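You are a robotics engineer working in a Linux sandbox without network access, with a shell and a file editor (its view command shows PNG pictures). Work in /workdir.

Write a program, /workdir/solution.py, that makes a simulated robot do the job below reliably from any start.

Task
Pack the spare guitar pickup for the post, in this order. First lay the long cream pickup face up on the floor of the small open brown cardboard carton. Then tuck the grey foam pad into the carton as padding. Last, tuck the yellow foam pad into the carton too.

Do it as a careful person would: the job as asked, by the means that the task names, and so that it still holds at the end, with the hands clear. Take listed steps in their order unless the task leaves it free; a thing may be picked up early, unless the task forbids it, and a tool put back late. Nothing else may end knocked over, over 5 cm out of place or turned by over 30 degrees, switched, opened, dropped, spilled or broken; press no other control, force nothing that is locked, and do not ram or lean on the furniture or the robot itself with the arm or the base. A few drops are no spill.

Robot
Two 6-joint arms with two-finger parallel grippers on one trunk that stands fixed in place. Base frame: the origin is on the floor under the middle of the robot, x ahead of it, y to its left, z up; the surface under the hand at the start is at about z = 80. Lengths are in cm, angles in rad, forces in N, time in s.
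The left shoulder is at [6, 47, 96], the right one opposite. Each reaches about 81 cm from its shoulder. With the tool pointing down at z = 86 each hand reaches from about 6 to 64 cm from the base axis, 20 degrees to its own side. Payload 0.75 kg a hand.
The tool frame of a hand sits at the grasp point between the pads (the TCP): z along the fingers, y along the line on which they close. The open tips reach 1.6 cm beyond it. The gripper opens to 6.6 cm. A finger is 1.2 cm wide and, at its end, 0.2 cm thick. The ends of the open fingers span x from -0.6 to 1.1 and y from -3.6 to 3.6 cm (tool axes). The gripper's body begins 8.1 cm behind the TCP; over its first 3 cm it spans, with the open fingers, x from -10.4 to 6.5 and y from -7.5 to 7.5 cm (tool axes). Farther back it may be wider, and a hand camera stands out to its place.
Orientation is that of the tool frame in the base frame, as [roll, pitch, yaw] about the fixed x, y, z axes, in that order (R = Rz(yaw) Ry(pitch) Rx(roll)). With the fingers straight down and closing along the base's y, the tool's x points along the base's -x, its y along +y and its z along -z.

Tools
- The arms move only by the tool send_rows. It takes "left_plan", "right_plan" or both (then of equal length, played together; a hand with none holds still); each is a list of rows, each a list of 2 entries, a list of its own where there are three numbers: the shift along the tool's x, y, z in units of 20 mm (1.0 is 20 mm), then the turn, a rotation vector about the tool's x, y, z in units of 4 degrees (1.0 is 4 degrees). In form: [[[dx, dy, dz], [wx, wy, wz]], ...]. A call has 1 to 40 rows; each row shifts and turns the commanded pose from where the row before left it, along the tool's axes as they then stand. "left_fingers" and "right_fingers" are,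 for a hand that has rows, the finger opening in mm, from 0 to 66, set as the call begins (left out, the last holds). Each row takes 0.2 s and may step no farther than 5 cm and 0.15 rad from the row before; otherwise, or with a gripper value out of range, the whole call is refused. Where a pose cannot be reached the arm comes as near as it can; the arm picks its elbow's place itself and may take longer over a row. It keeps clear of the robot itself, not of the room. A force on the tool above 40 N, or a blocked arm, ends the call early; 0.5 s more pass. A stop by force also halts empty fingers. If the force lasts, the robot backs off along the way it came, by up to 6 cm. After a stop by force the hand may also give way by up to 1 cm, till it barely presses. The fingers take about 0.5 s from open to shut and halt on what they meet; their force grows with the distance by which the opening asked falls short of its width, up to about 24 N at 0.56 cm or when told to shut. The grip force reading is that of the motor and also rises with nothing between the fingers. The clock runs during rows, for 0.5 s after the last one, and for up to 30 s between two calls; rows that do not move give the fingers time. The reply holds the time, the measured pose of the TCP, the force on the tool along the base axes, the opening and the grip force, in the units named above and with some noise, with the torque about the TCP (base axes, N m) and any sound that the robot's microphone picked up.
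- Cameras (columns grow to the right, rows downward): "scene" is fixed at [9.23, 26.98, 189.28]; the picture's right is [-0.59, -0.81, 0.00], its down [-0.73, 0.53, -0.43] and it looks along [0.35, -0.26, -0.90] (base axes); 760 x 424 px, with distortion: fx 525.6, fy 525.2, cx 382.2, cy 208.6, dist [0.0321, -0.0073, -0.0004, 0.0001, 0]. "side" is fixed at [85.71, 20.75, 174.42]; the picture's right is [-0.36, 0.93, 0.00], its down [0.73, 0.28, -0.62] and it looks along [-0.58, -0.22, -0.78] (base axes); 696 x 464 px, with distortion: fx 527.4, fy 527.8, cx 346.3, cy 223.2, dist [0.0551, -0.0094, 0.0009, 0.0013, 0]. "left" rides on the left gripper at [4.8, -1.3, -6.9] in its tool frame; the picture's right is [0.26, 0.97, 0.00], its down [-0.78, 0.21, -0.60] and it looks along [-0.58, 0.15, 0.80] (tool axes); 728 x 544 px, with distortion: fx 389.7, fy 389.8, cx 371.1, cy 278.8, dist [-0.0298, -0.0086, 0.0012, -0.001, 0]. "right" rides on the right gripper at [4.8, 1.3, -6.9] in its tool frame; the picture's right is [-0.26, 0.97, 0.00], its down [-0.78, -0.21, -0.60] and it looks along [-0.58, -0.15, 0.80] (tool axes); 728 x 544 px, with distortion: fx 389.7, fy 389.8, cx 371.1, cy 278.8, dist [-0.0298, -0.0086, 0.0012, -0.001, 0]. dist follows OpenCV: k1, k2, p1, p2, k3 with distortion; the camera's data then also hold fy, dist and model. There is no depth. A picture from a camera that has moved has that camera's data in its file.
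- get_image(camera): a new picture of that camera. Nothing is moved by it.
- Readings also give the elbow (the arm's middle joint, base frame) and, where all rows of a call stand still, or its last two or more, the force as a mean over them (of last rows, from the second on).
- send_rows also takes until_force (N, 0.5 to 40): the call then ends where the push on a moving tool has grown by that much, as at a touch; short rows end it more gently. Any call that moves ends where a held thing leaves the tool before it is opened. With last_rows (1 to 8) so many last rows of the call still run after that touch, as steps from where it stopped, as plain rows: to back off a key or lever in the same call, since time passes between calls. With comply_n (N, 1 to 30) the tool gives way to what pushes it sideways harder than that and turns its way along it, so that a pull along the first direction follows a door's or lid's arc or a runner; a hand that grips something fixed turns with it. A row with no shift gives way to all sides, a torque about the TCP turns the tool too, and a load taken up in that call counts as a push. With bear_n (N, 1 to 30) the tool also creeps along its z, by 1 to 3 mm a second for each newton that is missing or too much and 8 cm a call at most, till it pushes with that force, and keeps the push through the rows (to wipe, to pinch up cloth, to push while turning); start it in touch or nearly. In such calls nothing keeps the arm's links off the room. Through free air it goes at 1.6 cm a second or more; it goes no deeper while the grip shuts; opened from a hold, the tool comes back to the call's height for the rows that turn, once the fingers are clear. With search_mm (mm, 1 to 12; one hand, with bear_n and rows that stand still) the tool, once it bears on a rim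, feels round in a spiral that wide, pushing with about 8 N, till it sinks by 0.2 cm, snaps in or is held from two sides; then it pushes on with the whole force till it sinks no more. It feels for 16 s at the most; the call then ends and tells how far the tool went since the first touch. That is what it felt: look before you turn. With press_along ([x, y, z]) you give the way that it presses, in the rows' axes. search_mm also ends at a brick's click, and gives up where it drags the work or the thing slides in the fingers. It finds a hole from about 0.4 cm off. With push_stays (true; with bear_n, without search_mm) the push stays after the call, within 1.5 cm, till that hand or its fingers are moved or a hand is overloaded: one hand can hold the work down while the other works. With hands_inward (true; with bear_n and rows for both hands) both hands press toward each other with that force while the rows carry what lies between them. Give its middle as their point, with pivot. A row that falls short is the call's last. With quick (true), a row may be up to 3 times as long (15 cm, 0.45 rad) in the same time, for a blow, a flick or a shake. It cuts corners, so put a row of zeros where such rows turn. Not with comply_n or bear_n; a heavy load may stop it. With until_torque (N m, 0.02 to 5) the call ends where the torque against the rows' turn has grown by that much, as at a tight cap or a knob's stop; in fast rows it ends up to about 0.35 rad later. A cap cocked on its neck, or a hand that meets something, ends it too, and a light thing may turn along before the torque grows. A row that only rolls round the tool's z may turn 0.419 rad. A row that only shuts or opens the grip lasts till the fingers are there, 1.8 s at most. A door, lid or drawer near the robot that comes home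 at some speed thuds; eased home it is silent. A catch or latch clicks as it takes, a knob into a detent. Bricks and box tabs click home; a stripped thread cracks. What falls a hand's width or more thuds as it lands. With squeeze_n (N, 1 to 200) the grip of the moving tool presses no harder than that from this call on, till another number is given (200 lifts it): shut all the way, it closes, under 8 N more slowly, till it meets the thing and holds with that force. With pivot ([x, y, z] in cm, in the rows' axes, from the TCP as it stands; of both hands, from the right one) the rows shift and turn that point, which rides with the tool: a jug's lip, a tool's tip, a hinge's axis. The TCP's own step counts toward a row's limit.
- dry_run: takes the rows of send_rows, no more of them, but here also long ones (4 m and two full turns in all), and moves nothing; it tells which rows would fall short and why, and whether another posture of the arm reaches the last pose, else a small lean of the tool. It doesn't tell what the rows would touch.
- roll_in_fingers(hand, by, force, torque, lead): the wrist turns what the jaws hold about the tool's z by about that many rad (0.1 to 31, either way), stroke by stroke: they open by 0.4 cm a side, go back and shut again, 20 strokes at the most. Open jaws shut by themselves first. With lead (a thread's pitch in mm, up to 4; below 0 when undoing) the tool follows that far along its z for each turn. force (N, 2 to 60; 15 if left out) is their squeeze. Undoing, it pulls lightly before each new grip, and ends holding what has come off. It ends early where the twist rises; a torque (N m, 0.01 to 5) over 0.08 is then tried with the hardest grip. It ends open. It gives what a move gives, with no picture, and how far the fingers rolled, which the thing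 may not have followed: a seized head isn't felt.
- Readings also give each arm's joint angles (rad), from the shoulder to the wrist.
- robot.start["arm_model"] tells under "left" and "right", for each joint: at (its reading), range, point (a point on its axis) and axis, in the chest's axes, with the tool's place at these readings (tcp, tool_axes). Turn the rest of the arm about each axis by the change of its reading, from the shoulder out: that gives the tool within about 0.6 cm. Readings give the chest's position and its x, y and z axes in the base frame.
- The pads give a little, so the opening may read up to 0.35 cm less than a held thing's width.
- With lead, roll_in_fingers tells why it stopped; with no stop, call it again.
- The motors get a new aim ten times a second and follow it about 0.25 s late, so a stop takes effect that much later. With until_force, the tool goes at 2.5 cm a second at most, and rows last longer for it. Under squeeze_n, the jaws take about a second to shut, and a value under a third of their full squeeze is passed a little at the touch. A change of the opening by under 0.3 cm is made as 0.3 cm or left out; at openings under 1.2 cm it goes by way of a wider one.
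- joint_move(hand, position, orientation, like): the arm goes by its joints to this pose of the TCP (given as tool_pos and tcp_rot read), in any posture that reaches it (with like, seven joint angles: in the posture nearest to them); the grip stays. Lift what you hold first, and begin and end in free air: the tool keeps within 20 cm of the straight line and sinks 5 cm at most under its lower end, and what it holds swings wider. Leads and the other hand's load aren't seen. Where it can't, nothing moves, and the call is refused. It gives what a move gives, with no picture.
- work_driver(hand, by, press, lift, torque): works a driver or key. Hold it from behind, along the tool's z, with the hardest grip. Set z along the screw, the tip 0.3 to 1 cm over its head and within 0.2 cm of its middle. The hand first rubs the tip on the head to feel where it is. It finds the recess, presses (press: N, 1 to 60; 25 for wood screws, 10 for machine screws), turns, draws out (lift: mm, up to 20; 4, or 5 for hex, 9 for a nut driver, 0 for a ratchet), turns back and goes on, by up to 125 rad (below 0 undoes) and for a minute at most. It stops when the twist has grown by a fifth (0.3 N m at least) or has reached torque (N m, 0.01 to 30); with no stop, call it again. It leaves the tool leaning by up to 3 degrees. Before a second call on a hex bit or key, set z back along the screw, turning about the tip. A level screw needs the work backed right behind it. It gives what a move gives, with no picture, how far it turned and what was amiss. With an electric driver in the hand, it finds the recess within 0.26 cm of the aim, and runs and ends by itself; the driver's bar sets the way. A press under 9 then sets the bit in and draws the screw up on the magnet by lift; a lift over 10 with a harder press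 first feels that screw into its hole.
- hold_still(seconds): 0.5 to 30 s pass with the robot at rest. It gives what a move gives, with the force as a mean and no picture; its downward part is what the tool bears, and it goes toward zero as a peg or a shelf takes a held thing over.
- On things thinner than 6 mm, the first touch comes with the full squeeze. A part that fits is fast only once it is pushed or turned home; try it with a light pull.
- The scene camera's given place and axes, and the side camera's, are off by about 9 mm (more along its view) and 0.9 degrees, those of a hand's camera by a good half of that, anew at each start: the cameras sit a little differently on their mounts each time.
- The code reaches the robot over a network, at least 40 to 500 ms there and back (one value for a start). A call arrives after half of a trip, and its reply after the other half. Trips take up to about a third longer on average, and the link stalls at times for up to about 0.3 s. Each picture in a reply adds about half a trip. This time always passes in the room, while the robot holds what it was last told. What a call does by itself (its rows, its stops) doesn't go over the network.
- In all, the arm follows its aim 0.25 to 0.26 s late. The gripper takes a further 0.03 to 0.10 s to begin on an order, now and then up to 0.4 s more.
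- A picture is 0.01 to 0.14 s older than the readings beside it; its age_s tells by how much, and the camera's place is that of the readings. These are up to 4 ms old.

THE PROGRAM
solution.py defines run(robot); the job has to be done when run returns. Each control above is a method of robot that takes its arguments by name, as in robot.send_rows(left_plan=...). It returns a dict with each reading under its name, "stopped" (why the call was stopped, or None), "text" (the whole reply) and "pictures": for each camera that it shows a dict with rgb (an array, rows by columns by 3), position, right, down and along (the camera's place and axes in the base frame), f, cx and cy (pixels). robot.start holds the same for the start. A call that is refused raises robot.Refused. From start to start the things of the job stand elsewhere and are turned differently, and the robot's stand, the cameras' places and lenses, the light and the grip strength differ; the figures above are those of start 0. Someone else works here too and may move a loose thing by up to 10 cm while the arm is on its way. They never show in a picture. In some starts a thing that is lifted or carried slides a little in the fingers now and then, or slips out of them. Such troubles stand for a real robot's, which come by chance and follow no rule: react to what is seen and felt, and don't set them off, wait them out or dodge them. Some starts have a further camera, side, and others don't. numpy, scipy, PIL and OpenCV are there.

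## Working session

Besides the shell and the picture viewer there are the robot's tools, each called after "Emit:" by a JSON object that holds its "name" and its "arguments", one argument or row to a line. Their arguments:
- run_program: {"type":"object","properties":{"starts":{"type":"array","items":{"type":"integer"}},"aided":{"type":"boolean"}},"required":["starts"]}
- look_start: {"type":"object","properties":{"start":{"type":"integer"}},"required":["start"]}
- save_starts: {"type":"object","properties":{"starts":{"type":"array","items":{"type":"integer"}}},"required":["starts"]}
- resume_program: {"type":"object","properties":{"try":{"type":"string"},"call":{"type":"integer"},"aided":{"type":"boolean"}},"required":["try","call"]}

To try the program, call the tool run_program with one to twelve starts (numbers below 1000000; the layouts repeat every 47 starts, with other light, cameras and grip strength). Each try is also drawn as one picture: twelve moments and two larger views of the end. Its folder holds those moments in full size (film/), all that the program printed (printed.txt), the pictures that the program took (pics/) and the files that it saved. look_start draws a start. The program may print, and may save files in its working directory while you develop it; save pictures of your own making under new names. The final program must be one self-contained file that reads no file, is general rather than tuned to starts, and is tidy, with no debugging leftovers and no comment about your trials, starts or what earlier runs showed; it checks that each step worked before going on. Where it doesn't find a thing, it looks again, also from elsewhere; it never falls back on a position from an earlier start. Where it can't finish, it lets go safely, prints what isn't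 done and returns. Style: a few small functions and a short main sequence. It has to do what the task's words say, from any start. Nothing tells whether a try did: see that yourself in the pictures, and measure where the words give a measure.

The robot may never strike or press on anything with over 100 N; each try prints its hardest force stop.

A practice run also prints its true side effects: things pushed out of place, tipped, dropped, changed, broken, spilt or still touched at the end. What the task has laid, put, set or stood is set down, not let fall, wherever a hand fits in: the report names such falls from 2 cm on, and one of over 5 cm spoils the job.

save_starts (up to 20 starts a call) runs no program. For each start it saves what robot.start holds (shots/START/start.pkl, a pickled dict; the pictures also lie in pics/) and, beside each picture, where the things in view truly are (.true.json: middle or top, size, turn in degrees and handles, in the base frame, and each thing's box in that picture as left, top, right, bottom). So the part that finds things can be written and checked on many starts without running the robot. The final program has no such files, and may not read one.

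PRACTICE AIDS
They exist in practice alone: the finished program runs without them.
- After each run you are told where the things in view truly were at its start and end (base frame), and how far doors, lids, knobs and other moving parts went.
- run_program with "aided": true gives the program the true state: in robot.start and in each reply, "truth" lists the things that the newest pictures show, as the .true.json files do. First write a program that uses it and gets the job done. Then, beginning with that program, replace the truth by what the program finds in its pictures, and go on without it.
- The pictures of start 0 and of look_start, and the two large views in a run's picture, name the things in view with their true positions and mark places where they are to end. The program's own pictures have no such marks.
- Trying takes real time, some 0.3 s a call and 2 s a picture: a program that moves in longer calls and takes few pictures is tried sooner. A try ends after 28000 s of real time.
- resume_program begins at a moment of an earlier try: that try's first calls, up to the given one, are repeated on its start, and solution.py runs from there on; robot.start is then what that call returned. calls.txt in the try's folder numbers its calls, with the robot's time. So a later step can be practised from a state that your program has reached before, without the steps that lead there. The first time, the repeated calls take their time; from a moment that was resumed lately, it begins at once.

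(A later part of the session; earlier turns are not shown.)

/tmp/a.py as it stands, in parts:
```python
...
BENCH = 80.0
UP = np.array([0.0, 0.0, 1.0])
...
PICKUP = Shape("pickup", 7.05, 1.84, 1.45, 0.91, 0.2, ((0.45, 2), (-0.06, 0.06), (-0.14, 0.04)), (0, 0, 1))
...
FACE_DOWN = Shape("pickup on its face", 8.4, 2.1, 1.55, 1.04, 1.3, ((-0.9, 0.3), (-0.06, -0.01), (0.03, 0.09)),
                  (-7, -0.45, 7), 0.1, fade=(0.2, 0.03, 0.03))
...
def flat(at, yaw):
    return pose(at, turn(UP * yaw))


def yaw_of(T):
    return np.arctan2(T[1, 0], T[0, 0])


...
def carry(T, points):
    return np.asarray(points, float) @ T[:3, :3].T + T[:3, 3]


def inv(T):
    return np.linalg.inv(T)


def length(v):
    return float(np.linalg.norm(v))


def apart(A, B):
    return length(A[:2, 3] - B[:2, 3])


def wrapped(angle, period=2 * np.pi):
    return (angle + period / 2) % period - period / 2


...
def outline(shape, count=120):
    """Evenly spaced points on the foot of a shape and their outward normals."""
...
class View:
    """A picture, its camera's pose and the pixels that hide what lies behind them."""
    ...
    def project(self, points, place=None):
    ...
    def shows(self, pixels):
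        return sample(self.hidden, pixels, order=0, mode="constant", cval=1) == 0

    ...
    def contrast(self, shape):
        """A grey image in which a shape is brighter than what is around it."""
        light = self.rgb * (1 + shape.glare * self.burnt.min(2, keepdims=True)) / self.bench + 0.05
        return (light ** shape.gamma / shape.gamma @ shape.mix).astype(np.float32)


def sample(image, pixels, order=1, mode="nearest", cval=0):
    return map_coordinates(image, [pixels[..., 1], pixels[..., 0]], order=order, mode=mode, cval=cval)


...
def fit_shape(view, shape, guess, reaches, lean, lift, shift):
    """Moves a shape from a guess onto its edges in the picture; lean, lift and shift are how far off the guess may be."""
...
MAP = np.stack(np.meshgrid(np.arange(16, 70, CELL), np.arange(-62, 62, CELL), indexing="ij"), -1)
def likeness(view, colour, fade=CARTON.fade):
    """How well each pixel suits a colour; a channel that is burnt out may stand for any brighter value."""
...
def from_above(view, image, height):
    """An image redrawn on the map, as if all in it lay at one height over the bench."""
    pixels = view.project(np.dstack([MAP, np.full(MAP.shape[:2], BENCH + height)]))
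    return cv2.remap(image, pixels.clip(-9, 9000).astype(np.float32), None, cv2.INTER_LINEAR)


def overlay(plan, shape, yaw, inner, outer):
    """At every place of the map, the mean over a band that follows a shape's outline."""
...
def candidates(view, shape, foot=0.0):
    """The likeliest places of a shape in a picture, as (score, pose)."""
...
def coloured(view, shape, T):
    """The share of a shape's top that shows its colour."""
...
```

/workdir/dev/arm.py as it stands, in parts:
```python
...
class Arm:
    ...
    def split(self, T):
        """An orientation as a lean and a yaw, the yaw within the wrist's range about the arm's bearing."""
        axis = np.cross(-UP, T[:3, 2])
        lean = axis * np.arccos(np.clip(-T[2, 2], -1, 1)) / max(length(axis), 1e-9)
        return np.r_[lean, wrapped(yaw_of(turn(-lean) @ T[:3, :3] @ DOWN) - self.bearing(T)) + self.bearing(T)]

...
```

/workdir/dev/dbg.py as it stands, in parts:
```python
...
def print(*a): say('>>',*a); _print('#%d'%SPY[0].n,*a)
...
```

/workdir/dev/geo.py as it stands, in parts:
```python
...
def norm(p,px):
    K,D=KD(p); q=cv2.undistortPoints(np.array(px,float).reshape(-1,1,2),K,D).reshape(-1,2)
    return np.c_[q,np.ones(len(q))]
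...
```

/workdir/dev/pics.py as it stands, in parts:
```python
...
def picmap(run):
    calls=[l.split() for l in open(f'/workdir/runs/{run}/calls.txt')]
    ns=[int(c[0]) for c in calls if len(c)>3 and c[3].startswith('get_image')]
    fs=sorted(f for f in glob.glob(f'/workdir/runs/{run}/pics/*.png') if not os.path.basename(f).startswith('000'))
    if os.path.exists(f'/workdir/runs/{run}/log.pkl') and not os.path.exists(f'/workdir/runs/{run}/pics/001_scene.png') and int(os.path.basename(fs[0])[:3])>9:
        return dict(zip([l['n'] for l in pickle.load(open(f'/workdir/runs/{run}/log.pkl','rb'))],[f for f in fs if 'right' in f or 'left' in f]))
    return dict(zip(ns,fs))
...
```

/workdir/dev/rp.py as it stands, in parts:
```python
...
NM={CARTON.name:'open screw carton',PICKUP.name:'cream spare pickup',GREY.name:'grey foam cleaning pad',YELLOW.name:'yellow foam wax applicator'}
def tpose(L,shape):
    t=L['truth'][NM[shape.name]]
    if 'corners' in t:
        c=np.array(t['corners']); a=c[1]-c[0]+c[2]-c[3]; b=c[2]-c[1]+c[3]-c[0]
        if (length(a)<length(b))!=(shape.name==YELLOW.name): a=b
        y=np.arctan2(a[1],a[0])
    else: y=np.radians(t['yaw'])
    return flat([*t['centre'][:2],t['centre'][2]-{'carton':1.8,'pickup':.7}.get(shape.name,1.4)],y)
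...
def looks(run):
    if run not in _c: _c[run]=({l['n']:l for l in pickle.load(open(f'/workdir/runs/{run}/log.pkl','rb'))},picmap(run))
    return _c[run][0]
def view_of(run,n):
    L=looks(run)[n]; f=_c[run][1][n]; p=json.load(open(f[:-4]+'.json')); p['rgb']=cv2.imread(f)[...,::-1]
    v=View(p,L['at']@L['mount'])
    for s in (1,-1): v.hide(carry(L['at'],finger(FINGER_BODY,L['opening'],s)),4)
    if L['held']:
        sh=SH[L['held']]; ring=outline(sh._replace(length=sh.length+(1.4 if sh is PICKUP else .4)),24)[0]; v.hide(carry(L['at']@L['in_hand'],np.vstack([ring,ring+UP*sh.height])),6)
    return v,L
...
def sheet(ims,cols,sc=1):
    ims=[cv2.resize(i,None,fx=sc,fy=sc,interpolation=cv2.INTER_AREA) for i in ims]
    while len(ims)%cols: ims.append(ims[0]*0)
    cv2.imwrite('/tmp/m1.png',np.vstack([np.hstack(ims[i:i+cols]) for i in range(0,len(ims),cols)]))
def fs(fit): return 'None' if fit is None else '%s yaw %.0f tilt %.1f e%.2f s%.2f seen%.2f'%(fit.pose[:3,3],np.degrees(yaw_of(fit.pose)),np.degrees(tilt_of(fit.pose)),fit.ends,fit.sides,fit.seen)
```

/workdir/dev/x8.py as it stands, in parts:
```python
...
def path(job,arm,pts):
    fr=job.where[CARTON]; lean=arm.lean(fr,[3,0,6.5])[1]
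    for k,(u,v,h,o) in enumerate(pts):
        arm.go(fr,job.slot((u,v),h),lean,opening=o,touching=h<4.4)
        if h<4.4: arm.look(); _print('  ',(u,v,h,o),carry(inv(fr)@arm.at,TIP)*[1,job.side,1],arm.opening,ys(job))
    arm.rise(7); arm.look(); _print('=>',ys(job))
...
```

```bash
cd /workdir; grep -v '^left_\|^right_\|^clock' runs/040_start105/log.txt | sed -n 8,95p | cut -c1-200; cat dev/pics.py; cat dev/rp.py
```

```text
#7 t13 == fetch pickup
#8 t20    r to [ 32.75 -36.58  91.  ] err [0.06 0.08 0.03] rot 0.6 tilt 0 F [14.  6.  1.] o 6.6 0.1
#9 t20    fit rec pickup [ 34.17 -38.71  80.05] yaw -66 tilt 1.4 e1.00 s1.00 seen1.00 col0.75
#9 t20 == pick_up right pickup 
#10 t22    r to [ 34.17 -38.71  87.05] err [0.08 0.05 0.38] rot 0.6 tilt 0 F [3. 2. 7.] o 6.6 0.1
#11 t22    fit rec pickup [ 34.31 -38.64  80.12] yaw -66 tilt 0.3 e1.00 s1.00 seen1.00 col0.75
#12 t24    r to [ 34.31 -38.64  84.42] err [0.06 0.09 0.  ] rot 0.2 tilt 0 F [3. 1. 7.] o 3.41 0.1
#13 t24    fit rec pickup [ 34.34 -38.65  80.12] yaw -66 tilt 0.5 e1.00 s1.00 seen1.00 col0.75
#14 t26    r to [ 34.34 -38.65  80.62] err [-0.11 -0.11  0.02] rot 0.9 tilt 0 F [2. 1. 7.] o 3.41 0.2
#15 t26    fit rec pickup [ 34.34 -38.69  80.08] yaw -66 tilt 0.7 e0.95 s1.00 seen1.00 col0.76
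#17 t27    hold pickup [ 0.03 -0.04 -0.02] [-2. -1.  0.] e1.00 s1.00 col0.84 in_hand [0.35 0.   2.16] true [ 0.21 -0.07  1.51] 0
#18 t30 TEXT clock: 30.0
#18 t30    r to [ 34.21 -38.75  86.  ] err [-0.09 -0.11 -0.04] rot 0.4 tilt 0 F [5. 3. 1.] o 1.49 0.0
#18 t30 >> Trying again: the right arm stopped: stopped in row 7 (right hand): the held thing left the tool; the commanded pose is now the measured one
#18 t30 == recover
#19 t31    r to [ 34.12 -38.86  88.  ] err [-0.15 -0.07 -0.09] rot 0.1 tilt 0 F [ -0.  -1. -12.] o 1.49 0.0
#19 t31 == survey pickup
#20 t38    r to [ 49.26 -12.44  91.01] err [-0.01 -0.14 -0.62] rot 1.3 tilt 0 F [-24. -20.  -6.] o 6.6 0.1
#21 t38    fit rec carton [ 48.23 -10.11  79.87] yaw 115 tilt 1.7 e1.00 s0.99 seen1.00 col0.64
#21 t38    fit rec pickup None
#21 t38    lying pickup None droop [-1.62  1.32  0.  ] TRUTH carton [ 48.2 -10.4] 118 z81.8
#21 t38 == fetch pickup
#22 t46    r to [ 33.23 -36.89  91.  ] err [ 0.04  0.18 -0.02] rot 0.7 tilt 0 F [14.  6. -1.] o 6.6 0.0
#23 t46    fit rec pickup None
#23 t46 >> Trying again: the pickup is not where it was
#23 t46 == recover
#24 t48    r to [ 33.27 -36.7   90.98] err [-0.04 -0.02 -0.02] rot 0.0 tilt 0 F [12.  4. -1.] o 6.6 0.0
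#24 t48 == survey pickup
#25 t55    r to [ 49.46 -12.61  90.82] err [-0.16  0.06 -0.57] rot 1.1 tilt 0 F [-24. -20.  -5.] o 6.6 0.1
#26 t55    fit rec carton [ 48.38 -10.34  79.8 ] yaw 115 tilt 0.2 e1.00 s0.96 seen1.00 col0.59
#26 t55    fit rec pickup None
#26 t55    lying pickup None droop [-1.79  1.32  0.  ] TRUTH carton [ 48.2 -10.4] 118 z81.8
#26 t55 == fetch pickup
#26 t55 == search 
#27 t60    r to [ 23.99 -50.03 100.  ] err [-0.06  0.11  0.14] rot 0.8 tilt 0 F [12. -2.  3.] o 6.6 0.1
#30 t62    r to [ 27.51 -41.05 100.  ] err [ 0.06 -0.04 -0.14] rot 0.8 tilt 0 F [-10.  -3.  -5.] o 6.6 0.0
#32 t64    r to [ 23.99 -50.03 100.  ] err [-0.04  0.07 -0.06] rot 0.9 tilt 0 F [11. -2.  6.] o 6.6 0.1
#32 t64    where {'grey pad': array([35.75, -0.5 ]), 'yellow pad': array([ 42.5, -41.5]), 'carton': array([ 48.4 , -10.37]), 'pickup': array([ 56.  , -44.25])}
#33 t68    r to [ 53.5  -44.25  91.  ] err [-0.08 -0.01 -0.68] rot 0.7 tilt 0 F [-21.  -2.  -2.] o 6.6 0.0
#34 t68    fit rec pickup None
#34 t68 >> Trying again: the pickup is not where it was
#34 t68 == recover
#35 t71    r to [ 53.42 -44.26  90.32] err [ 0.05 -0.01  0.04] rot 0.2 tilt 1 F [-17.  -1.  -2.] o 6.6 0.0
#35 t71 == survey pickup
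#36 t76    r to [ 49.46 -12.63  90.79] err [ 0.1  -0.07 -0.75] rot 1.2 tilt 0 F [-24. -20.  -5.] o 6.6 0.0
#37 t76    fit rec carton [ 48.4  -10.33  79.76] yaw 115 tilt 1.3 e0.98 s0.99 seen1.00 col0.68
#37 t76    fit rec pickup None
#37 t76    lying pickup None droop [-1.17  0.53  0.  ] TRUTH carton [ 48.2 -10.4] 118 z81.8
#37 t76 == fetch pickup
#37 t76 == search 
#38 t81    r to [ 23.99 -50.03 100.  ] err [-0.21  0.27  0.08] rot 0.8 tilt 0 F [ 9. -1.  2.] o 6.6 0.0
#41 t83    r to [ 27.51 -41.05 100.  ] err [-0.11  0.06 -0.15] rot 0.7 tilt 0 F [-11.  -4.  -6.] o 6.6 0.1
#43 t85    r to [ 23.99 -50.03 100.  ] err [-0.25  0.18  0.13] rot 0.8 tilt 0 F [12. -0.  3.] o 6.6 0.1
#44 t89    l to [ 34.52  24.35 100.  ] err [-0.24  0.18 -0.64] rot 1.2 tilt 0 F [-10.   9.  -6.] o 6.6 0.2
#46 t92    l to [ 23.99  49.97 100.  ] err [-0.05  0.11 -0.24] rot 0.5 tilt 0 F [11.  0.  3.] o 6.6 0.0
#47 t95    r to [ 34.52 -24.36 100.  ] err [-0.29  0.02 -0.33] rot 1.0 tilt 0 F [-12. -10.  -7.] o 6.6 0.1
#49 t98    r to [ 23.99 -50.03 100.  ] err [-0.34  0.17 -0.  ] rot 1.0 tilt 0 F [12.  0.  4.] o 6.6 0.2
#50 t101    l to [ 33.14  41.41 100.  ] err [-0.23  0.16 -0.67] rot 1.1 tilt 0 F [-12.   3.  -4.] o 6.6 0.2
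#52 t103    l to [ 23.99  49.97 100.  ] err [ 0.03 -0.16 -0.05] rot 0.4 tilt 0 F [11.  1.  3.] o 6.6 0.2
#53 t105    r to [ 33.14 -41.42 100.  ] err [-0.06  0.28 -0.13] rot 0.8 tilt 0 F [-12.  -3.  -6.] o 6.6 0.1
#55 t107    r to [ 23.99 -50.03 100.  ] err [-0.28  0.13 -0.01] rot 0.8 tilt 0 F [13. -0.  4.] o 6.6 0.0
#55 t107    where {'grey pad': array([35.75, -0.5 ]), 'yellow pad': array([ 42.5, -41.5]), 'carton': array([ 48.45, -10.13]), 'pickup': array([ 30.25, -41.75])}
#56 t111    r to [ 29.92 -44.23  91.  ] err [0.45 0.06 0.35] rot 1.3 tilt 0 F [-2. -1.  6.] o 6.6 0.1
#57 t111    fit rec pickup [ 46.45 -41.91  79.62] yaw 10 tilt 8.1 e1.00 s0.96 seen0.61 col0.75
#58 t114    r to [ 43.99 -42.32  90.62] err [-0.15 -0.03 -0.26] rot 0.9 tilt 0 F [-16.  -2.  -3.] o 6.6 0.1
#59 t114    fit rec pickup None
#59 t114 >> Trying again: the pickup is not where it was
#59 t114 == recover
#60 t117    r to [ 43.84 -42.35  90.36] err [0.08 0.01 0.05] rot 0.1 tilt 0 F [-13.  -1.  -2.] o 6.6 0.1
#60 t117 == survey pickup
#61 t121    r to [ 49.49 -12.4   90.79] err [ 0.06 -0.07 -0.67] rot 1.3 tilt 0 F [-26. -20.  -5.] o 6.6 0.0
#62 t121    fit rec carton [ 48.48 -10.16  79.82] yaw 115 tilt 0.6 e0.98 s0.97 seen1.00 col0.61
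#62 t121    fit rec pickup None
#62 t121    lying pickup None droop [-1.42  0.93  0.  ] TRUTH carton [ 48.2 -10.4] 118 z81.8
#62 t121 == fetch pickup
#62 t121 == search 
#63 t127    r to [ 23.99 -50.03 100.  ] err [-0.2   0.26 -0.01] rot 0.7 tilt 0 F [12. -0.  5.] o 6.6 0.0
#66 t129    r to [ 39.51 -42.79 100.  ] err [-0.16 -0.13 -0.23] rot 0.9 tilt 0 F [-14.  -2.  -8.] o 6.6 0.0
#68 t131    r to [ 23.99 -50.03 100.  ] err [-0.12  0.12  0.11] rot 1.0 tilt 0 F [12. -1.  4.] o 6.6 0.1
#68 t131    where {'grey pad': array([35.75, -0.5 ]), 'yellow pad': array([ 42.5, -41.5]), 'carton': array([ 48.45, -10.25]), 'pickup': array([ 57. , -36.5])}
#69 t136    r to [ 54.52 -36.83  91.  ] err [-0.07  0.01 -0.44] rot 0.8 tilt 0 F [-22.  -5.  -5.] o 6.6 0.1
#70 t136    fit rec pickup None
#70 t136 >> Trying again: the pickup is not where it was
#70 t136 == recover
#71 t139    r to [ 54.45 -36.82  90.56] err [0.05 0.03 0.03] rot 0.0 tilt 1 F [-19.  -4.  -2.] o 6.6 0.1
#71 t139 == survey pickup
#72 t143    r to [ 49.5  -12.52  90.81] err [-0.03 -0.1  -0.67] rot 1.2 tilt 0 F [-25. -20.  -6.] o 6.6 0.1
#73 t143    fit rec carton [ 48.4  -10.29  79.86] yaw 115 tilt 0.5 e1.00 s0.99 seen1.00 col0.69
import sys,glob,os,pickle,cv2,numpy as np
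def picmap(run):
    calls=[l.split() for l in open(f'/workdir/runs/{run}/calls.txt')]
    ns=[int(c[0]) for c in calls if len(c)>3 and c[3].startswith('get_image')]
    fs=sorted(f for f in glob.glob(f'/workdir/runs/{run}/pics/*.png') if not os.path.basename(f).startswith('000'))
    if os.path.exists(f'/workdir/runs/{run}/log.pkl') and not os.path.exists(f'/workdir/runs/{run}/pics/001_scene.png') and int(os.path.basename(fs[0])[:3])>9:
        return dict(zip([l['n'] for l in pickle.load(open(f'/workdir/runs/{run}/log.pkl','rb'))],[f for f in fs if 'right' in f or 'left' in f]))
    return dict(zip(ns,fs))
if __name__=='__main__':
    cols,sc=int(sys.argv[1]),float(sys.argv[2]); ims=[]
    for a in sys.argv[3:]:
        if '_' in a: run=a; m=picmap(run); continue
        im=cv2.resize(cv2.imread(m[int(a)]),(int(728*sc),int(544*sc)),interpolation=cv2.INTER_AREA); cv2.putText(im,run[4:]+' '+a,(4,16),0,.5,(0,255,0),1); ims.append(im)
    while len(ims)%cols: ims.append(ims[0]*0)
    cv2.imwrite('/tmp/m1.png',np.vstack([np.hstack(ims[i:i+cols]) for i in range(0,len(ims),cols)]))
import sys,pickle,json,glob,os,cv2,numpy as np
from pics import picmap
exec(''.join(open(f).read() for f in ('vis.py','find.py','kin.py','arm.py','job.py')))
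np.set_printoptions(precision=2,suppress=True,linewidth=200)
SH={s.name:s for s in (CARTON,PICKUP,GREY,YELLOW)}
NM={CARTON.name:'open screw carton',PICKUP.name:'cream spare pickup',GREY.name:'grey foam cleaning pad',YELLOW.name:'yellow foam wax applicator'}
def tpose(L,shape):
    t=L['truth'][NM[shape.name]]
    if 'corners' in t:
        c=np.array(t['corners']); a=c[1]-c[0]+c[2]-c[3]; b=c[2]-c[1]+c[3]-c[0]
        if (length(a)<length(b))!=(shape.name==YELLOW.name): a=b
        y=np.arctan2(a[1],a[0])
    else: y=np.radians(t['yaw'])
    return flat([*t['centre'][:2],t['centre'][2]-{'carton':1.8,'pickup':.7}.get(shape.name,1.4)],y)
_c={}
def looks(run):
    if run not in _c: _c[run]=({l['n']:l for l in pickle.load(open(f'/workdir/runs/{run}/log.pkl','rb'))},picmap(run))
    return _c[run][0]
def view_of(run,n):
    L=looks(run)[n]; f=_c[run][1][n]; p=json.load(open(f[:-4]+'.json')); p['rgb']=cv2.imread(f)[...,::-1]
    v=View(p,L['at']@L['mount'])
    for s in (1,-1): v.hide(carry(L['at'],finger(FINGER_BODY,L['opening'],s)),4)
    if L['held']:
        sh=SH[L['held']]; ring=outline(sh._replace(length=sh.length+(1.4 if sh is PICKUP else .4)),24)[0]; v.hide(carry(L['at']@L['in_hand'],np.vstack([ring,ring+UP*sh.height])),6)
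    return v,L
def draw(v,items,crop=None,im=None):
    im=np.ascontiguousarray((v.rgb if im is None else im).clip(0,255).astype(np.uint8)[...,::-1])
    for sh,T,col in items:
        r=outline(sh,60)[0]
        for h in (sh.height,)+((0,) if sh.solid else ()): cv2.polylines(im,[(v.project(carry(T,r+UP*h))*4).clip(-9e4,9e4).astype(np.int32)],True,col,1,cv2.LINE_AA,2)
    if crop is not None:
        c=v.project(crop[:3,3]+UP*1.5).astype(int); im=cv2.copyMakeBorder(im,400,400,400,400,cv2.BORDER_CONSTANT)[c[1]+250:c[1]+550,c[0]+250:c[0]+550]
    return im
def sheet(ims,cols,sc=1):
    ims=[cv2.resize(i,None,fx=sc,fy=sc,interpolation=cv2.INTER_AREA) for i in ims]
    while len(ims)%cols: ims.append(ims[0]*0)
    cv2.imwrite('/tmp/m1.png',np.vstack([np.hstack(ims[i:i+cols]) for i in range(0,len(ims),cols)]))
def fs(fit): return 'None' if fit is None else '%s yaw %.0f tilt %.1f e%.2f s%.2f seen%.2f'%(fit.pose[:3,3],np.degrees(yaw_of(fit.pose)),np.degrees(tilt_of(fit.pose)),fit.ends,fit.sides,fit.seen)
```

```bash
cd /workdir/dev; ls ../runs/040_start105/pics | grep png | tr '\n' ' '; python3 pics.py 2 0.9 040_start105 17 23 34 59
```

```text
000_left.png 000_right.png 000_scene.png 000_side.png 005_scene.png 006_side.png 009_right.png 012_right.png 014_right.png 016_right.png 019_right.png 021_right.png 027_right.png 030_right.png 034_right.png 037_scene.png 038_side.png 040_right.png 044_right.png 048_right.png 051_scene.png 052_side.png 054_right.png 058_left.png 062_right.png 066_left.png 069_right.png 073_right.png 076_right.png 080_right.png 082_scene.png 083_side.png 085_right.png 089_right.png 092_right.png 095_scene.png 096_side.png 098_right.png 102_right.png 105_right.png 108_scene.png 109_side.png 111_right.png 115_right.png 118_right.png 121_scene.png 122_side.png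 124_right.png 127_right.png 131_right.png 133_scene.png 134_side.png 136_right.png 139_left.png 143_right.png 146_left.png 150_right.png 153_left.png 157_right.png 160_right.png 164_right.png 166_scene.png 167_side.png 169_right.png 172_left.png 175_right.png 179_left.png 182_right.png 185_left.png 189_right.png 192_right.png 195_scene.png 196_side.png 198_right.png 201_left.png 204_right.png 208_left.png 211_right.png 214_left.png 218_right.png 221_right.png 223_scene.png 224_side.png 226_right.png 229_left.png 232_right.png 236_left.png 239_right.png 242_left.png 245_right.png 249_right.png 251_scene.png 252_side.png 254_right.png 257_left.png 260_right.png 263_left.png 267_right.png 270_left.png 273_right.png 276_right.png 279_scene.png 280_side.png 282_right.png 285_left.png 288_right.png 291_left.png 294_right.png 298_left.png 301_right.png 
```

View /tmp/m1.png

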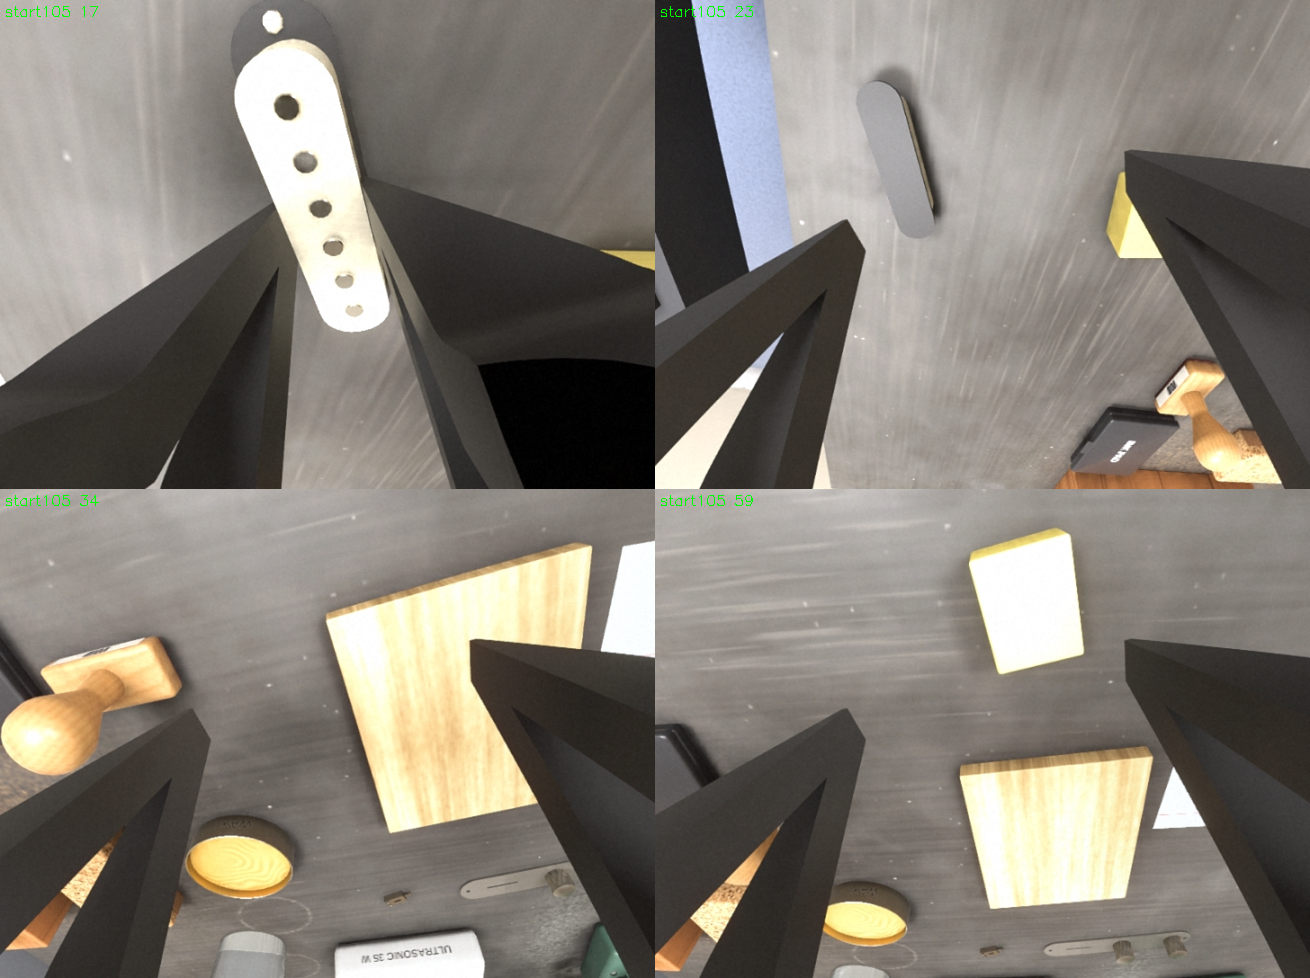

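```bash
cd /workdir/dev; python3 - <<'E'
from rp import *
run='040_start105'
for n in (23,31,57):
    L=looks(run)[n]; print(n,{k:v for k,v in L['truth'][NM['pickup']].items() if k not in('box',)})
E
```

```text
23 {'name': 'cream spare pickup', 'centre': [29.6, -40.7, 80.7], 'size': [8.4, 2.1, 1.5], 'yaw': 110.0, 'tilt': 180, 'foot_top_z': [80.0, 81.5]}
31 {'name': 'cream spare pickup', 'centre': [29.6, -40.7, 80.7], 'size': [8.4, 2.1, 1.5], 'yaw': 110.0, 'tilt': 180, 'foot_top_z': [80.0, 81.5]}
57 {'name': 'cream spare pickup', 'centre': [29.6, -40.7, 80.7], 'size': [8.4, 2.1, 1.5], 'yaw': 110.0, 'tilt': 180, 'foot_top_z': [80.0, 81.5]}
```

```bash
cd /workdir/dev; cat > t22.py <<'E'
from rp import *
import glob
items=[]
for d in sorted(glob.glob('/workdir/runs/0*/log.pkl')):
    run=d.split('/')[3]
    try: LL=looks(run)
    except Exception as e: continue
    for n,L in LL.items():
        t=L['truth'].get(NM['pickup'])
        if t and t.get('tilt',0)>150 and not L['held']: items.append((run,n))
import collections
print(collections.Counter(r for r,n in items))
pickle.dump(items,open('/tmp/fd.pkl','wb'))
run='040_start105'
for n in (23,31,57):
    v,L=view_of(run,n); T=tpose(L,PICKUP); T[2,3]=80
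    f=fit_shape(v,FACE_DOWN,T,(28,20,12,7,4),.06,.6,3.); print(n,fs(f),coloured(v,FACE_DOWN,f.pose),[(round(s,2),P[:2,3]) for s,P in candidates(v,FACE_DOWN)])
    px=v.project(carry(f.pose,outline(FACE_DOWN,20)[0]*.6+UP*1.55)); l=np.log((v.rgb+1)/v.bench)
    c=np.array([sample(l[...,k],px) for k in range(3)]).T
    px=v.project(carry(f.pose,outline(FACE_DOWN._replace(length=11,width=5),20)[0])); b=np.array([sample(l[...,k],px) for k in range(3)]).T
    for x in (c,b): print('  ',np.round(np.percentile(np.c_[x[:,1],x[:,0]-x[:,1],x[:,2]-x[:,1]],[10,50,90],axis=0).T*100).tolist())
    print('  bench',v.bench)
E
python3 t22.py
```

```text
Counter({'014_start10': 84, '016_start4': 74, '040_start105': 74, '011_start6': 61, '015_start7': 55, '014_start12': 50, '014_start9': 43, '012_start6': 14, '023_start4': 13, '026_start11': 10, '026_start6': 10, '015_start13': 8, '015_start12': 6})
23 [ 29.43 -40.48  80.23] yaw 107 tilt 1.3 e1.00 s1.00 seen1.00 1.0 [(np.float64(0.29), array([ 24.5, -41.5])), (np.float64(0.28), array([ 28.  , -34.75])), (np.float64(0.25), array([ 26.25, -58.5 ]))]
   [[9.0, 14.0, 16.0], [-4.0, -4.0, -3.0], [5.0, 6.0, 6.0]]
   [[16.0, 22.0, 29.0], [-2.0, -2.0, -1.0], [2.0, 3.0, 4.0]]
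  bench [154.66 147.74 140.84]
31 [ 29.58 -41.23  80.14] yaw 107 tilt 1.1 e1.00 s1.00 seen1.00 1.0 [(np.float64(0.27), array([ 24.75, -31.5 ])), (np.float64(0.23), array([ 27.25, -61.  ])), (np.float64(0.17), array([ 25.25, -24.  ]))]
   [[-18.0, -16.0, -13.0], [-3.0, -3.0, -2.0], [4.0, 5.0, 6.0]]
   [[-0.0, 11.0, 20.0], [-2.0, -1.0, -0.0], [0.0, 2.0, 3.0]]
  bench [155.23 148.43 141.46]
57 [ 29.94 -40.86  80.02] yaw 107 tilt 1.5 e1.00 s0.98 seen1.00 1.0 [(np.float64(0.39), array([41. , -2.5])), (np.float64(0.33), array([25.25,  3.  ])), (np.float64(0.33), array([18.5 ,  1.75]))]
   [[-22.0, -15.0, -10.0], [-3.0, -2.0, -2.0], [4.0, 5.0, 5.0]]
   [[-12.0, 8.0, 18.0], [-2.0, -1.0, 0.0], [1.0, 2.0, 4.0]]
  bench [151.89 146.24 140.07]
```

```bash
cd /workdir/dev; cat > t23.py <<'E'
from rp import *
import sys
from multiprocessing import Pool
items=pickle.load(open('/tmp/fd.pkl','rb'))
def good(it):
    run,n=it
    try: v,L=view_of(run,n)
    except Exception as e: return None
    T=tpose(L,PICKUP); z=L['truth'][NM['pickup']]['foot_top_z'][0]; T[2,3]=80
    px=v.project(carry(T,outline(FACE_DOWN,20)[0]+UP*1.5))
    if v.shows(px).mean()<0.8 or carry(inv(L['at']),T[:3,3])[2]<7: return None
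    f=fit_shape(v,FACE_DOWN,T,(40,28,20,12,7,4),.06,.6,3.)
    c=candidates(v,FACE_DOWN); k=[i for i,(s,P) in enumerate(c) if apart(P,T)<2.5]
    return run,n,z,round(length(L['at'][:3,3]-T[:3,3])),round(min(f.ends,f.sides),2),k[0] if k else -1,round(float(c[k[0]][0]),2) if k else 0,round(float(max(s for s,P in c if apart(P,T)>2.5)),2)
with Pool(4) as p: R=[r for r in p.map(good,items) if r]
for r in R: print(*r)
pickle.dump([r[:2] for r in R],open('/tmp/fd2.pkl','wb'))
E
nproc; time python3 t23.py
```

```text
2
011_start6 28 80.0 14 0.95 0 0.64 0.47
011_start6 50 80.0 26 1.0 0 0.25 0.19
011_start6 59 80.0 29 1.0 0 0.72 0.47
011_start6 62 80.0 23 1.0 0 0.39 0.19
011_start6 79 80.0 26 1.0 0 0.28 0.18
011_start6 88 80.0 29 1.0 0 0.69 0.49
011_start6 91 80.0 23 1.0 0 0.4 0.16
011_start6 103 80.0 26 0.99 0 0.25 0.19
011_start6 112 80.0 29 1.0 0 0.7 0.49
011_start6 115 80.0 23 1.0 0 0.42 0.18
011_start6 127 80.0 26 1.0 0 0.27 0.15
011_start6 136 80.0 29 1.0 0 0.67 0.49
011_start6 139 80.0 23 1.0 0 0.43 0.15
011_start6 151 80.0 26 1.0 0 0.22 0.14
011_start6 160 80.0 29 1.0 0 0.71 0.5
011_start6 163 80.0 23 1.0 0 0.5 0.15
011_start6 175 80.0 26 1.0 0 0.31 0.17
011_start6 184 80.0 29 1.0 0 0.72 0.52
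011_start6 187 80.0 23 1.0 0 0.41 0.18
012_start6 30 80.0 14 0.95 0 0.65 0.47
012_start6 33 80.0 9 0.96 0 0.61 0.31
012_start6 53 80.0 13 0.98 0 0.68 0.48
012_start6 56 80.0 9 1.0 0 0.66 0.4
014_start10 77 80.0 29 0.96 -1 0 0.36
014_start12 30 80.0 14 0.99 0 0.62 0.13
014_start12 32 80.0 12 0.95 0 0.76 0.5
014_start12 36 80.0 13 1.0 0 0.78 0.53
014_start12 38 80.0 9 0.91 0 0.81 0.46
014_start12 101 80.0 14 0.94 0 0.71 0.24
014_start12 103 80.0 13 0.95 1 0.66 0.68
014_start12 107 80.0 13 0.99 1 0.7 0.71
014_start12 109 80.0 9 0.99 0 0.74 0.73
014_start12 185 80.0 13 0.99 0 0.62 0.32
014_start12 187 80.0 13 1.0 1 0.52 0.57
014_start12 191 80.0 13 1.0 0 0.57 0.55
014_start12 193 80.0 9 0.96 1 0.52 0.52
014_start12 206 80.0 12 0.99 0 0.59 0.57
014_start12 208 80.0 8 0.96 0 0.55 0.5
014_start12 221 80.0 12 1.0 1 0.54 0.56
014_start12 223 80.0 8 0.95 1 0.51 0.53
014_start12 236 80.0 12 1.0 1 0.53 0.57
014_start12 238 80.0 8 0.98 0 0.53 0.53
014_start12 251 80.0 12 1.0 0 0.58 0.53
014_start12 253 80.0 8 0.95 0 0.54 0.49
014_start12 266 80.0 12 0.99 1 0.55 0.57
014_start12 268 80.0 8 0.96 0 0.57 0.45
014_start12 281 80.0 12 1.0 0 0.58 0.51
014_start12 283 80.0 8 0.97 1 0.51 0.53
014_start12 296 80.0 12 1.0 0 0.55 0.54
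014_start12 298 80.0 8 0.96 0 0.54 0.52
014_start12 311 80.0 12 0.99 0 0.54 0.53
014_start12 313 80.0 8 0.98 0 0.55 0.52
014_start9 30 0.0 16 0.1 -1 0 0.52
015_start12 75 80.0 13 0.99 0 0.66 0.39
015_start12 77 80.0 13 1.0 0 0.7 0.2
015_start12 81 80.0 13 0.99 0 0.7 0.21
015_start12 83 80.0 8 0.98 0 0.49 0.17
015_start13 89 80.0 27 1.0 0 0.33 0.22
015_start13 92 80.0 13 0.94 0 0.78 0.5
015_start13 96 80.0 13 0.91 0 0.74 0.47
015_start13 98 80.0 9 0.96 0 0.78 0.6
015_start7 30 80.0 13 0.91 0 0.7 0.54
015_start7 32 80.0 13 0.9 2 0.4 0.51
015_start7 36 80.0 13 0.86 -1 0 0.52
015_start7 38 80.0 9 0.95 2 0.54 0.61
015_start7 53 80.0 13 0.72 -1 0 0.51
015_start7 55 80.0 9 0.86 2 0.59 0.6
015_start7 57 80.0 7 0.92 0 0.66 0.56
015_start7 70 80.0 13 0.84 2 0.37 0.51
015_start7 72 80.0 9 0.93 0 0.61 0.61
015_start7 87 80.0 13 0.86 -1 0 0.53
015_start7 89 80.0 9 0.92 1 0.59 0.6
015_start7 104 80.0 13 0.84 -1 0 0.51
015_start7 106 80.0 9 0.93 2 0.56 0.62
015_start7 121 80.0 13 0.65 2 0.44 0.51
015_start7 123 80.0 9 0.84 2 0.6 0.61
015_start7 125 80.0 7 0.86 0 0.69 0.57
015_start7 138 80.0 14 0.7 1 0.44 0.51
015_start7 140 80.0 10 0.9 1 0.62 0.62
015_start7 155 80.0 13 0.83 2 0.4 0.56
015_start7 157 80.0 9 0.88 0 0.64 0.61
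015_start7 172 80.0 13 0.79 2 0.4 0.54
015_start7 174 80.0 9 0.9 2 0.6 0.63
015_start7 189 80.0 13 0.81 2 0.51 0.61
015_start7 191 80.0 9 0.91 0 0.7 0.62
015_start7 206 80.0 13 0.73 2 0.47 0.66
015_start7 208 80.0 9 0.91 0 0.7 0.62
015_start7 223 80.0 13 0.78 2 0.48 0.63
015_start7 225 80.0 9 0.89 0 0.72 0.61
015_start7 240 80.0 12 0.7 2 0.54 0.69
015_start7 242 80.0 9 0.92 0 0.76 0.62
016_start4 53 80.0 14 0.68 0 0.75 0.42
016_start4 55 80.0 14 0.64 0 0.47 0.2
016_start4 59 80.0 14 0.77 0 0.32 0.2
016_start4 61 80.0 9 0.73 0 0.35 0.13
016_start4 71 80.0 13 0.64 2 0.14 0.22
016_start4 79 80.0 23 0.5 0 0.79 0.47
016_start4 83 80.0 13 0.77 -1 0 0.22
016_start4 91 80.0 23 0.59 0 0.81 0.36
016_start4 95 80.0 17 0.91 -1 0 0.28
016_start4 102 80.0 23 0.68 0 0.78 0.34
016_start4 105 80.0 31 0.91 0 0.65 0.18
016_start4 120 80.0 28 0.82 0 0.63 0.38
016_start4 124 80.0 14 0.55 0 0.58 0.46
016_start4 131 80.0 23 0.55 0 0.8 0.43
016_start4 135 80.0 13 0.77 -1 0 0.28
016_start4 143 80.0 23 0.5 0 0.8 0.43
016_start4 146 80.0 31 1.0 0 0.62 0.19
016_start4 161 80.0 27 0.82 0 0.63 0.35
016_start4 168 80.0 23 0.5 0 0.83 0.32
016_start4 171 80.0 31 0.18 0 0.64 0.19
016_start4 186 80.0 28 0.77 0 0.65 0.34
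016_start4 193 80.0 23 0.5 0 0.8 0.4
016_start4 196 80.0 31 0.82 0 0.65 0.18
016_start4 211 80.0 28 0.55 0 0.67 0.36
016_start4 218 80.0 23 0.55 0 0.81 0.35
016_start4 221 80.0 31 0.38 0 0.62 0.17
016_start4 236 80.0 27 0.5 0 0.65 0.34
016_start4 243 80.0 23 0.5 0 0.8 0.38
016_start4 246 80.0 31 1.0 0 0.62 0.19
016_start4 261 80.0 28 0.59 0 0.66 0.34
016_start4 268 80.0 23 0.59 0 0.81 0.46
016_start4 271 80.0 31 0.27 0 0.6 0.17
016_start4 286 80.0 27 0.73 0 0.66 0.33
023_start4 127 80.4 14 1.0 0 0.7 0.32
023_start4 129 80.4 13 1.0 0 0.84 0.37
023_start4 134 80.4 13 1.0 0 0.73 0.32
023_start4 136 80.4 9 1.0 0 0.65 0.46
023_start4 148 80.4 13 1.0 0 0.64 0.31
023_start4 153 80.4 13 1.0 0 0.74 0.33
023_start4 155 80.4 9 1.0 0 0.7 0.47
023_start4 167 80.4 13 1.0 0 0.77 0.34
023_start4 172 80.4 13 1.0 0 0.81 0.31
023_start4 174 80.4 9 1.0 0 0.76 0.42
026_start11 61 80.4 13 1.0 0 0.94 0.47
026_start11 63 80.4 13 1.0 0 0.94 0.43
026_start11 68 80.4 13 1.0 0 0.94 0.46
026_start11 70 80.4 9 1.0 0 0.94 0.5
026_start11 89 80.0 13 0.95 0 0.74 0.24
026_start11 94 80.0 13 0.98 0 0.74 0.25
026_start11 96 80.0 9 1.0 0 0.65 0.23
026_start6 60 80.0 13 1.0 0 0.6 0.16
026_start6 62 80.0 13 0.93 0 0.72 0.25
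026_start6 67 80.0 12 0.94 0 0.72 0.58
026_start6 69 80.0 8 0.95 0 0.74 0.59
026_start6 113 80.0 13 0.9 0 0.47 0.24
026_start6 115 80.0 9 0.93 0 0.52 0.12
040_start105 23 80.0 14 1.0 -1 0 0.29
040_start105 31 80.0 22 1.0 -1 0 0.27
040_start105 42 80.0 22 1.0 2 0.2 0.22
040_start105 57 80.0 13 0.98 -1 0 0.39
real	0m33.630s
user	1m2.002s
sys	0m1.466s
```

```bash
cd /workdir/dev; cat > t24.py <<'E'
from rp import *
import sys,collections
items=[i for i in pickle.load(open('/tmp/fd2.pkl','rb')) if i[0] not in('014_start9',)]
by=collections.defaultdict(list)
for r,n in items: by[r].append(n)
data=[]
for run,ns in by.items():
    for n in ns[:8]:
        v,L=view_of(run,n); T=tpose(L,PICKUP); T[2,3]=L['truth'][NM['pickup']]['foot_top_z'][0]
        data.append((run,n,dict(v.lens),v.place,v.hidden,T))
    # fixed cameras taken while it lay there
    m=picmap(run); LL=looks(run); cnt=0
    for n,f in m.items():
        if ('scene' in f or 'side' in f) and ns[0]<n<ns[-1] and cnt<2:
            a=max(k for k in ns if k<n); b=min(k for k in ns if k>n)
            A,B=tpose(LL[a],PICKUP),tpose(LL[b],PICKUP)
            if apart(A,B)<0.3:
                p=json.load(open(f[:-4]+'.json')); p['rgb']=cv2.imread(f)[...,::-1]; v=View(p); A[2,3]=80
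                data.append((run,os.path.basename(f)[:-4],p,v.place,v.hidden,A)); cnt+=1
pickle.dump(data,open('/tmp/fd3.pkl','wb')); print(len(data),[(d[0],d[1]) for d in data if isinstance(d[1],str)])
ims=[]
for run,n,p,place,hid,T in data:
    v=View(p,place)
    if isinstance(n,str) or n==by[run][0] or n==by[run][min(3,len(by[run])-1)]:
        c=v.project(T[:3,3]+UP*1.5).astype(int); s=40 if isinstance(n,str) else 120
        im=cv2.copyMakeBorder(np.ascontiguousarray(p['rgb'][...,::-1]),400,400,400,400,cv2.BORDER_CONSTANT)[c[1]+400-s:c[1]+400+s,c[0]+400-s:c[0]+400+s]
        im=cv2.resize(im,(200,200)); cv2.putText(im,f'{run[:3]}{run[9:]} {n}',(2,12),0,.45,(0,255,0),1); ims.append(im)
sheet(ims,7)
E
python3 t24.py
```

```text
88 [('011_start6', '042_scene'), ('011_start6', '053_scene'), ('014_start12', '042_scene'), ('014_start12', '127_scene'), ('015_start12', '096_scene'), ('015_start13', '117_scene'), ('015_start7', '043_scene'), ('015_start7', '106_scene'), ('016_start4', '069_scene'), ('016_start4', '084_scene'), ('023_start4', '155_scene'), ('023_start4', '156_side'), ('026_start11', '079_scene'), ('026_start11', '080_side'), ('026_start6', '084_scene'), ('026_start6', '085_side'), ('040_start105', '037_scene'), ('040_start105', '038_side')]
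```

View /tmp/m1.png

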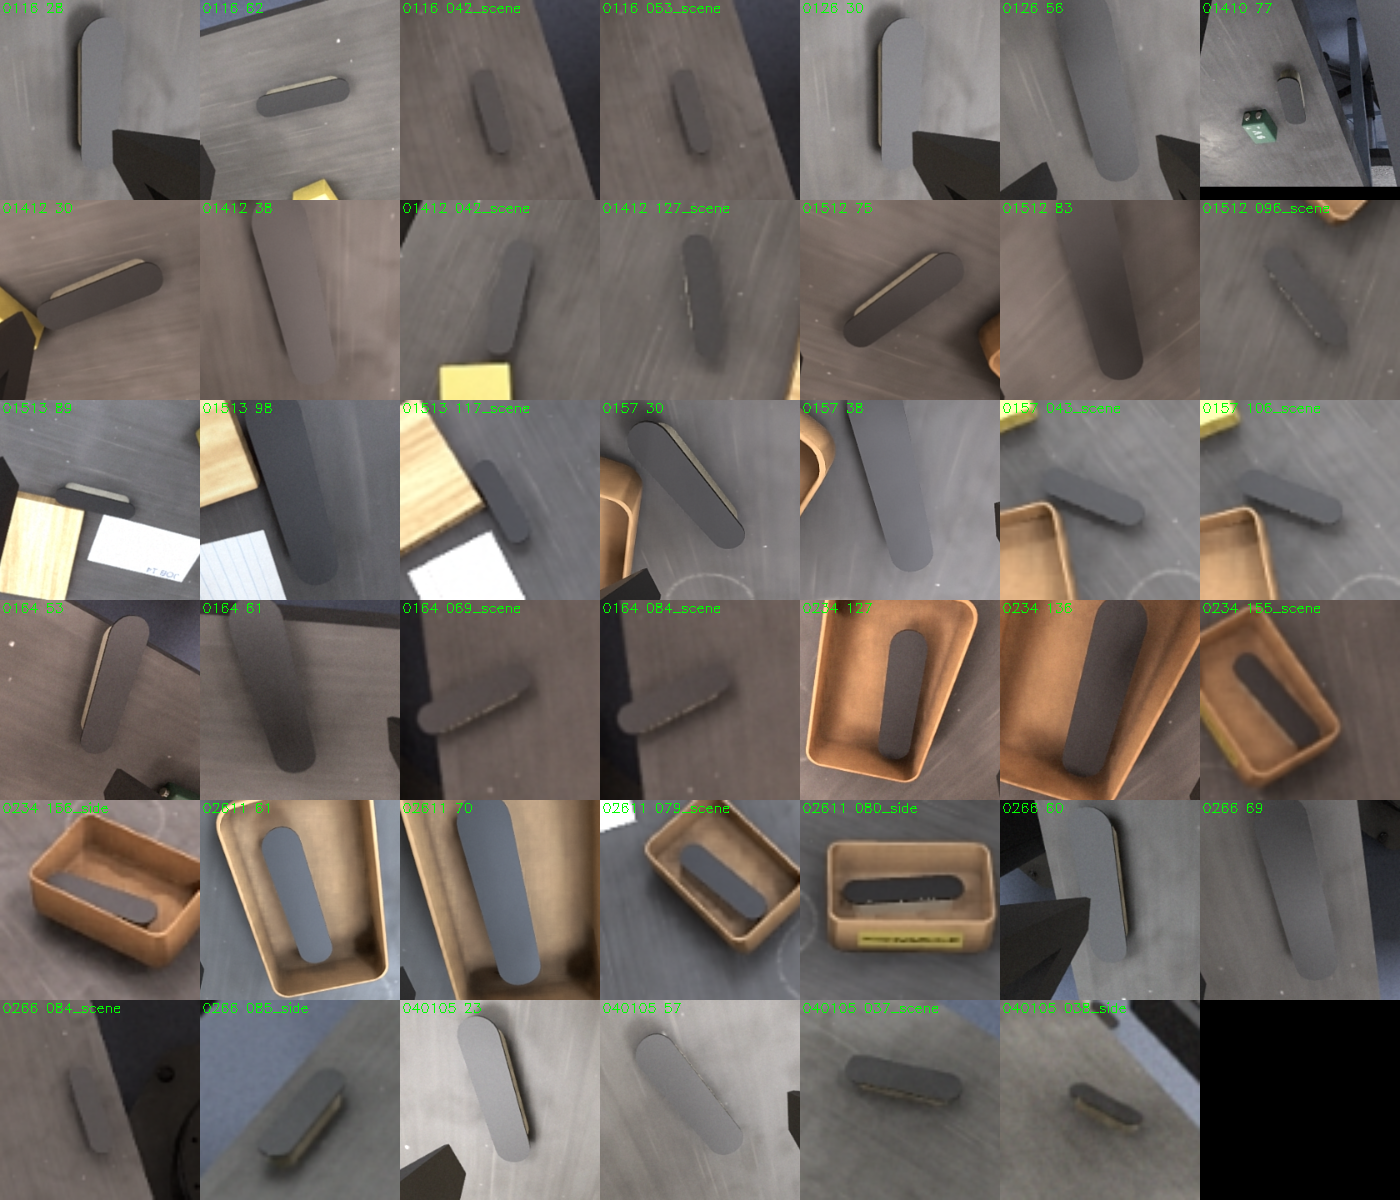

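```bash
cd /workdir/dev; cat > t25.py <<'E'
from rp import *
import sys,collections
data=pickle.load(open('/tmp/fd3.pkl','rb'))
def peaks(scores,shape,foot,yaws,k=3):
    best, found = scores.max(0) - 0.04 * (abs(MAP[..., 0] - 40) - 15).clip(0), []
    for _ in range(k):
        i, j = np.unravel_index(best.argmax(), best.shape)
        found.append((best[i, j], flat([*MAP[i, j], BENCH + foot], yaws[scores[:, i, j].argmax()])))
        best[np.linalg.norm(MAP - MAP[i, j], axis=-1) < 0.7 * max(shape.length, shape.width)] = -1
    return found
def old(v,foot): return candidates(v,FACE_DOWN,foot)
def rel(step=0.04,ker=33,w=1.5,gate=True,outer=(0.4,1.5)):
    def f(v,foot):
        sh=FACE_DOWN; h=foot+sh.height
        like=from_above(v,likeness(v,sh.colour,sh.fade),h)
        tone=from_above(v,v.contrast(sh)/7,h)
        lvl=np.median(tone[tone!=0])
        u=((tone-lvl)*500+128).clip(0,255).astype(np.uint8); u[from_above(v,(v.hidden==0).astype(np.float32),h)<.5]=128
        d=(u.astype(np.float32)-cv2.medianBlur(u,ker))/500
        top=(d/step).clip(0,1)*(like if gate else 1)
        yaws=np.arange(0,np.pi,np.pi/24)
        return peaks(np.array([overlay(top,sh,a,-9,0)-w*overlay(top,sh,a,*outer) for a in yaws]),sh,foot,yaws)
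    return f
def evaluate(name,fn,verbose=False):
    R=[]
    for run,n,p,place,hid,T in data:
        v=View(p,place); v.hidden=hid
        c=fn(v,T[2,3]-80); ok=[apart(P,T)<3 and abs(wrapped(yaw_of(P)-yaw_of(T),np.pi))<.4 for s,P in c]
        R.append((run,n,ok.index(True) if any(ok) else -1,c[ok.index(True)][0] if any(ok) else 0,max(s for (s,P),o in zip(c,ok) if not o)))
    for kind in (False,True):
        X=[r for r in R if isinstance(r[1],str)==kind]
        print(name,'fixed' if kind else 'hand ',len(X),'first',sum(r[2]==0 for r in X),'found>.3',sum(r[2]>=0 and r[3]>.3 for r in X),'>.5',sum(r[2]>=0 and r[3]>.5 for r in X),'true med %.2f'%np.median([r[3] for r in X]),'false med %.2f max %.2f'%(np.median([r[4] for r in X]),max(r[4] for r in X)),flush=True)
    if verbose:
        for r in R:
            if r[2]!=0 or r[3]<.45: print('   ',r[0],r[1],r[2],'%.2f %.2f'%r[3:])
if __name__=='__main__':
    evaluate('old',old)
    evaluate('rel',rel(),True)
    evaluate('rel .03',rel(.03))
    evaluate('rel ker49',rel(.04,49))
E
time python3 t25.py
```

```text
old hand  70 first 55 found>.3 58 >.5 48 true med 0.66 false med 0.39 max 0.73
old fixed 18 first 10 found>.3 9 >.5 4 true med 0.33 false med 0.38 max 0.56
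rel hand  70 first 67 found>.3 63 >.5 58 true med 0.83 false med 0.31 max 0.80
rel fixed 18 first 13 found>.3 7 >.5 4 true med 0.28 false med 0.30 max 0.61
    011_start6 50 0 0.25 0.14
    011_start6 62 0 0.39 0.17
    011_start6 79 0 0.28 0.15
    011_start6 91 0 0.40 0.14
    011_start6 103 0 0.25 0.15
    011_start6 042_scene 0 0.21 0.18
    011_start6 053_scene 0 0.26 0.22
    014_start10 77 -1 0.00 0.29
    014_start12 127_scene 0 0.41 0.38
    015_start13 89 0 0.34 0.11
    015_start13 117_scene 1 0.38 0.50
    016_start4 55 0 0.34 0.07
    016_start4 59 0 0.24 0.20
    016_start4 61 0 0.36 0.11
    016_start4 71 2 0.08 0.22
    016_start4 83 2 0.08 0.22
    016_start4 069_scene 0 0.28 0.21
    016_start4 084_scene 0 0.27 0.19
    023_start4 155_scene -1 0.00 0.19
    023_start4 156_side 0 0.28 0.22
    026_start11 079_scene 0 0.19 0.13
    026_start11 080_side -1 0.00 0.61
    026_start6 084_scene 1 0.20 0.24
    040_start105 037_scene 0 0.11 0.08
    040_start105 038_side -1 0.00 0.43
rel .03 hand  70 first 67 found>.3 63 >.5 58 true med 0.81 false med 0.35 max 0.80
rel .03 fixed 18 first 13 found>.3 8 >.5 4 true med 0.29 false med 0.31 max 0.62
rel ker49 hand  70 first 67 found>.3 64 >.5 58 true med 0.78 false med 0.39 max 0.79
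rel ker49 fixed 18 first 12 found>.3 9 >.5 4 true med 0.33 false med 0.32 max 0.58
real	1m27.379s
user	1m26.207s
sys	0m1.782s
```

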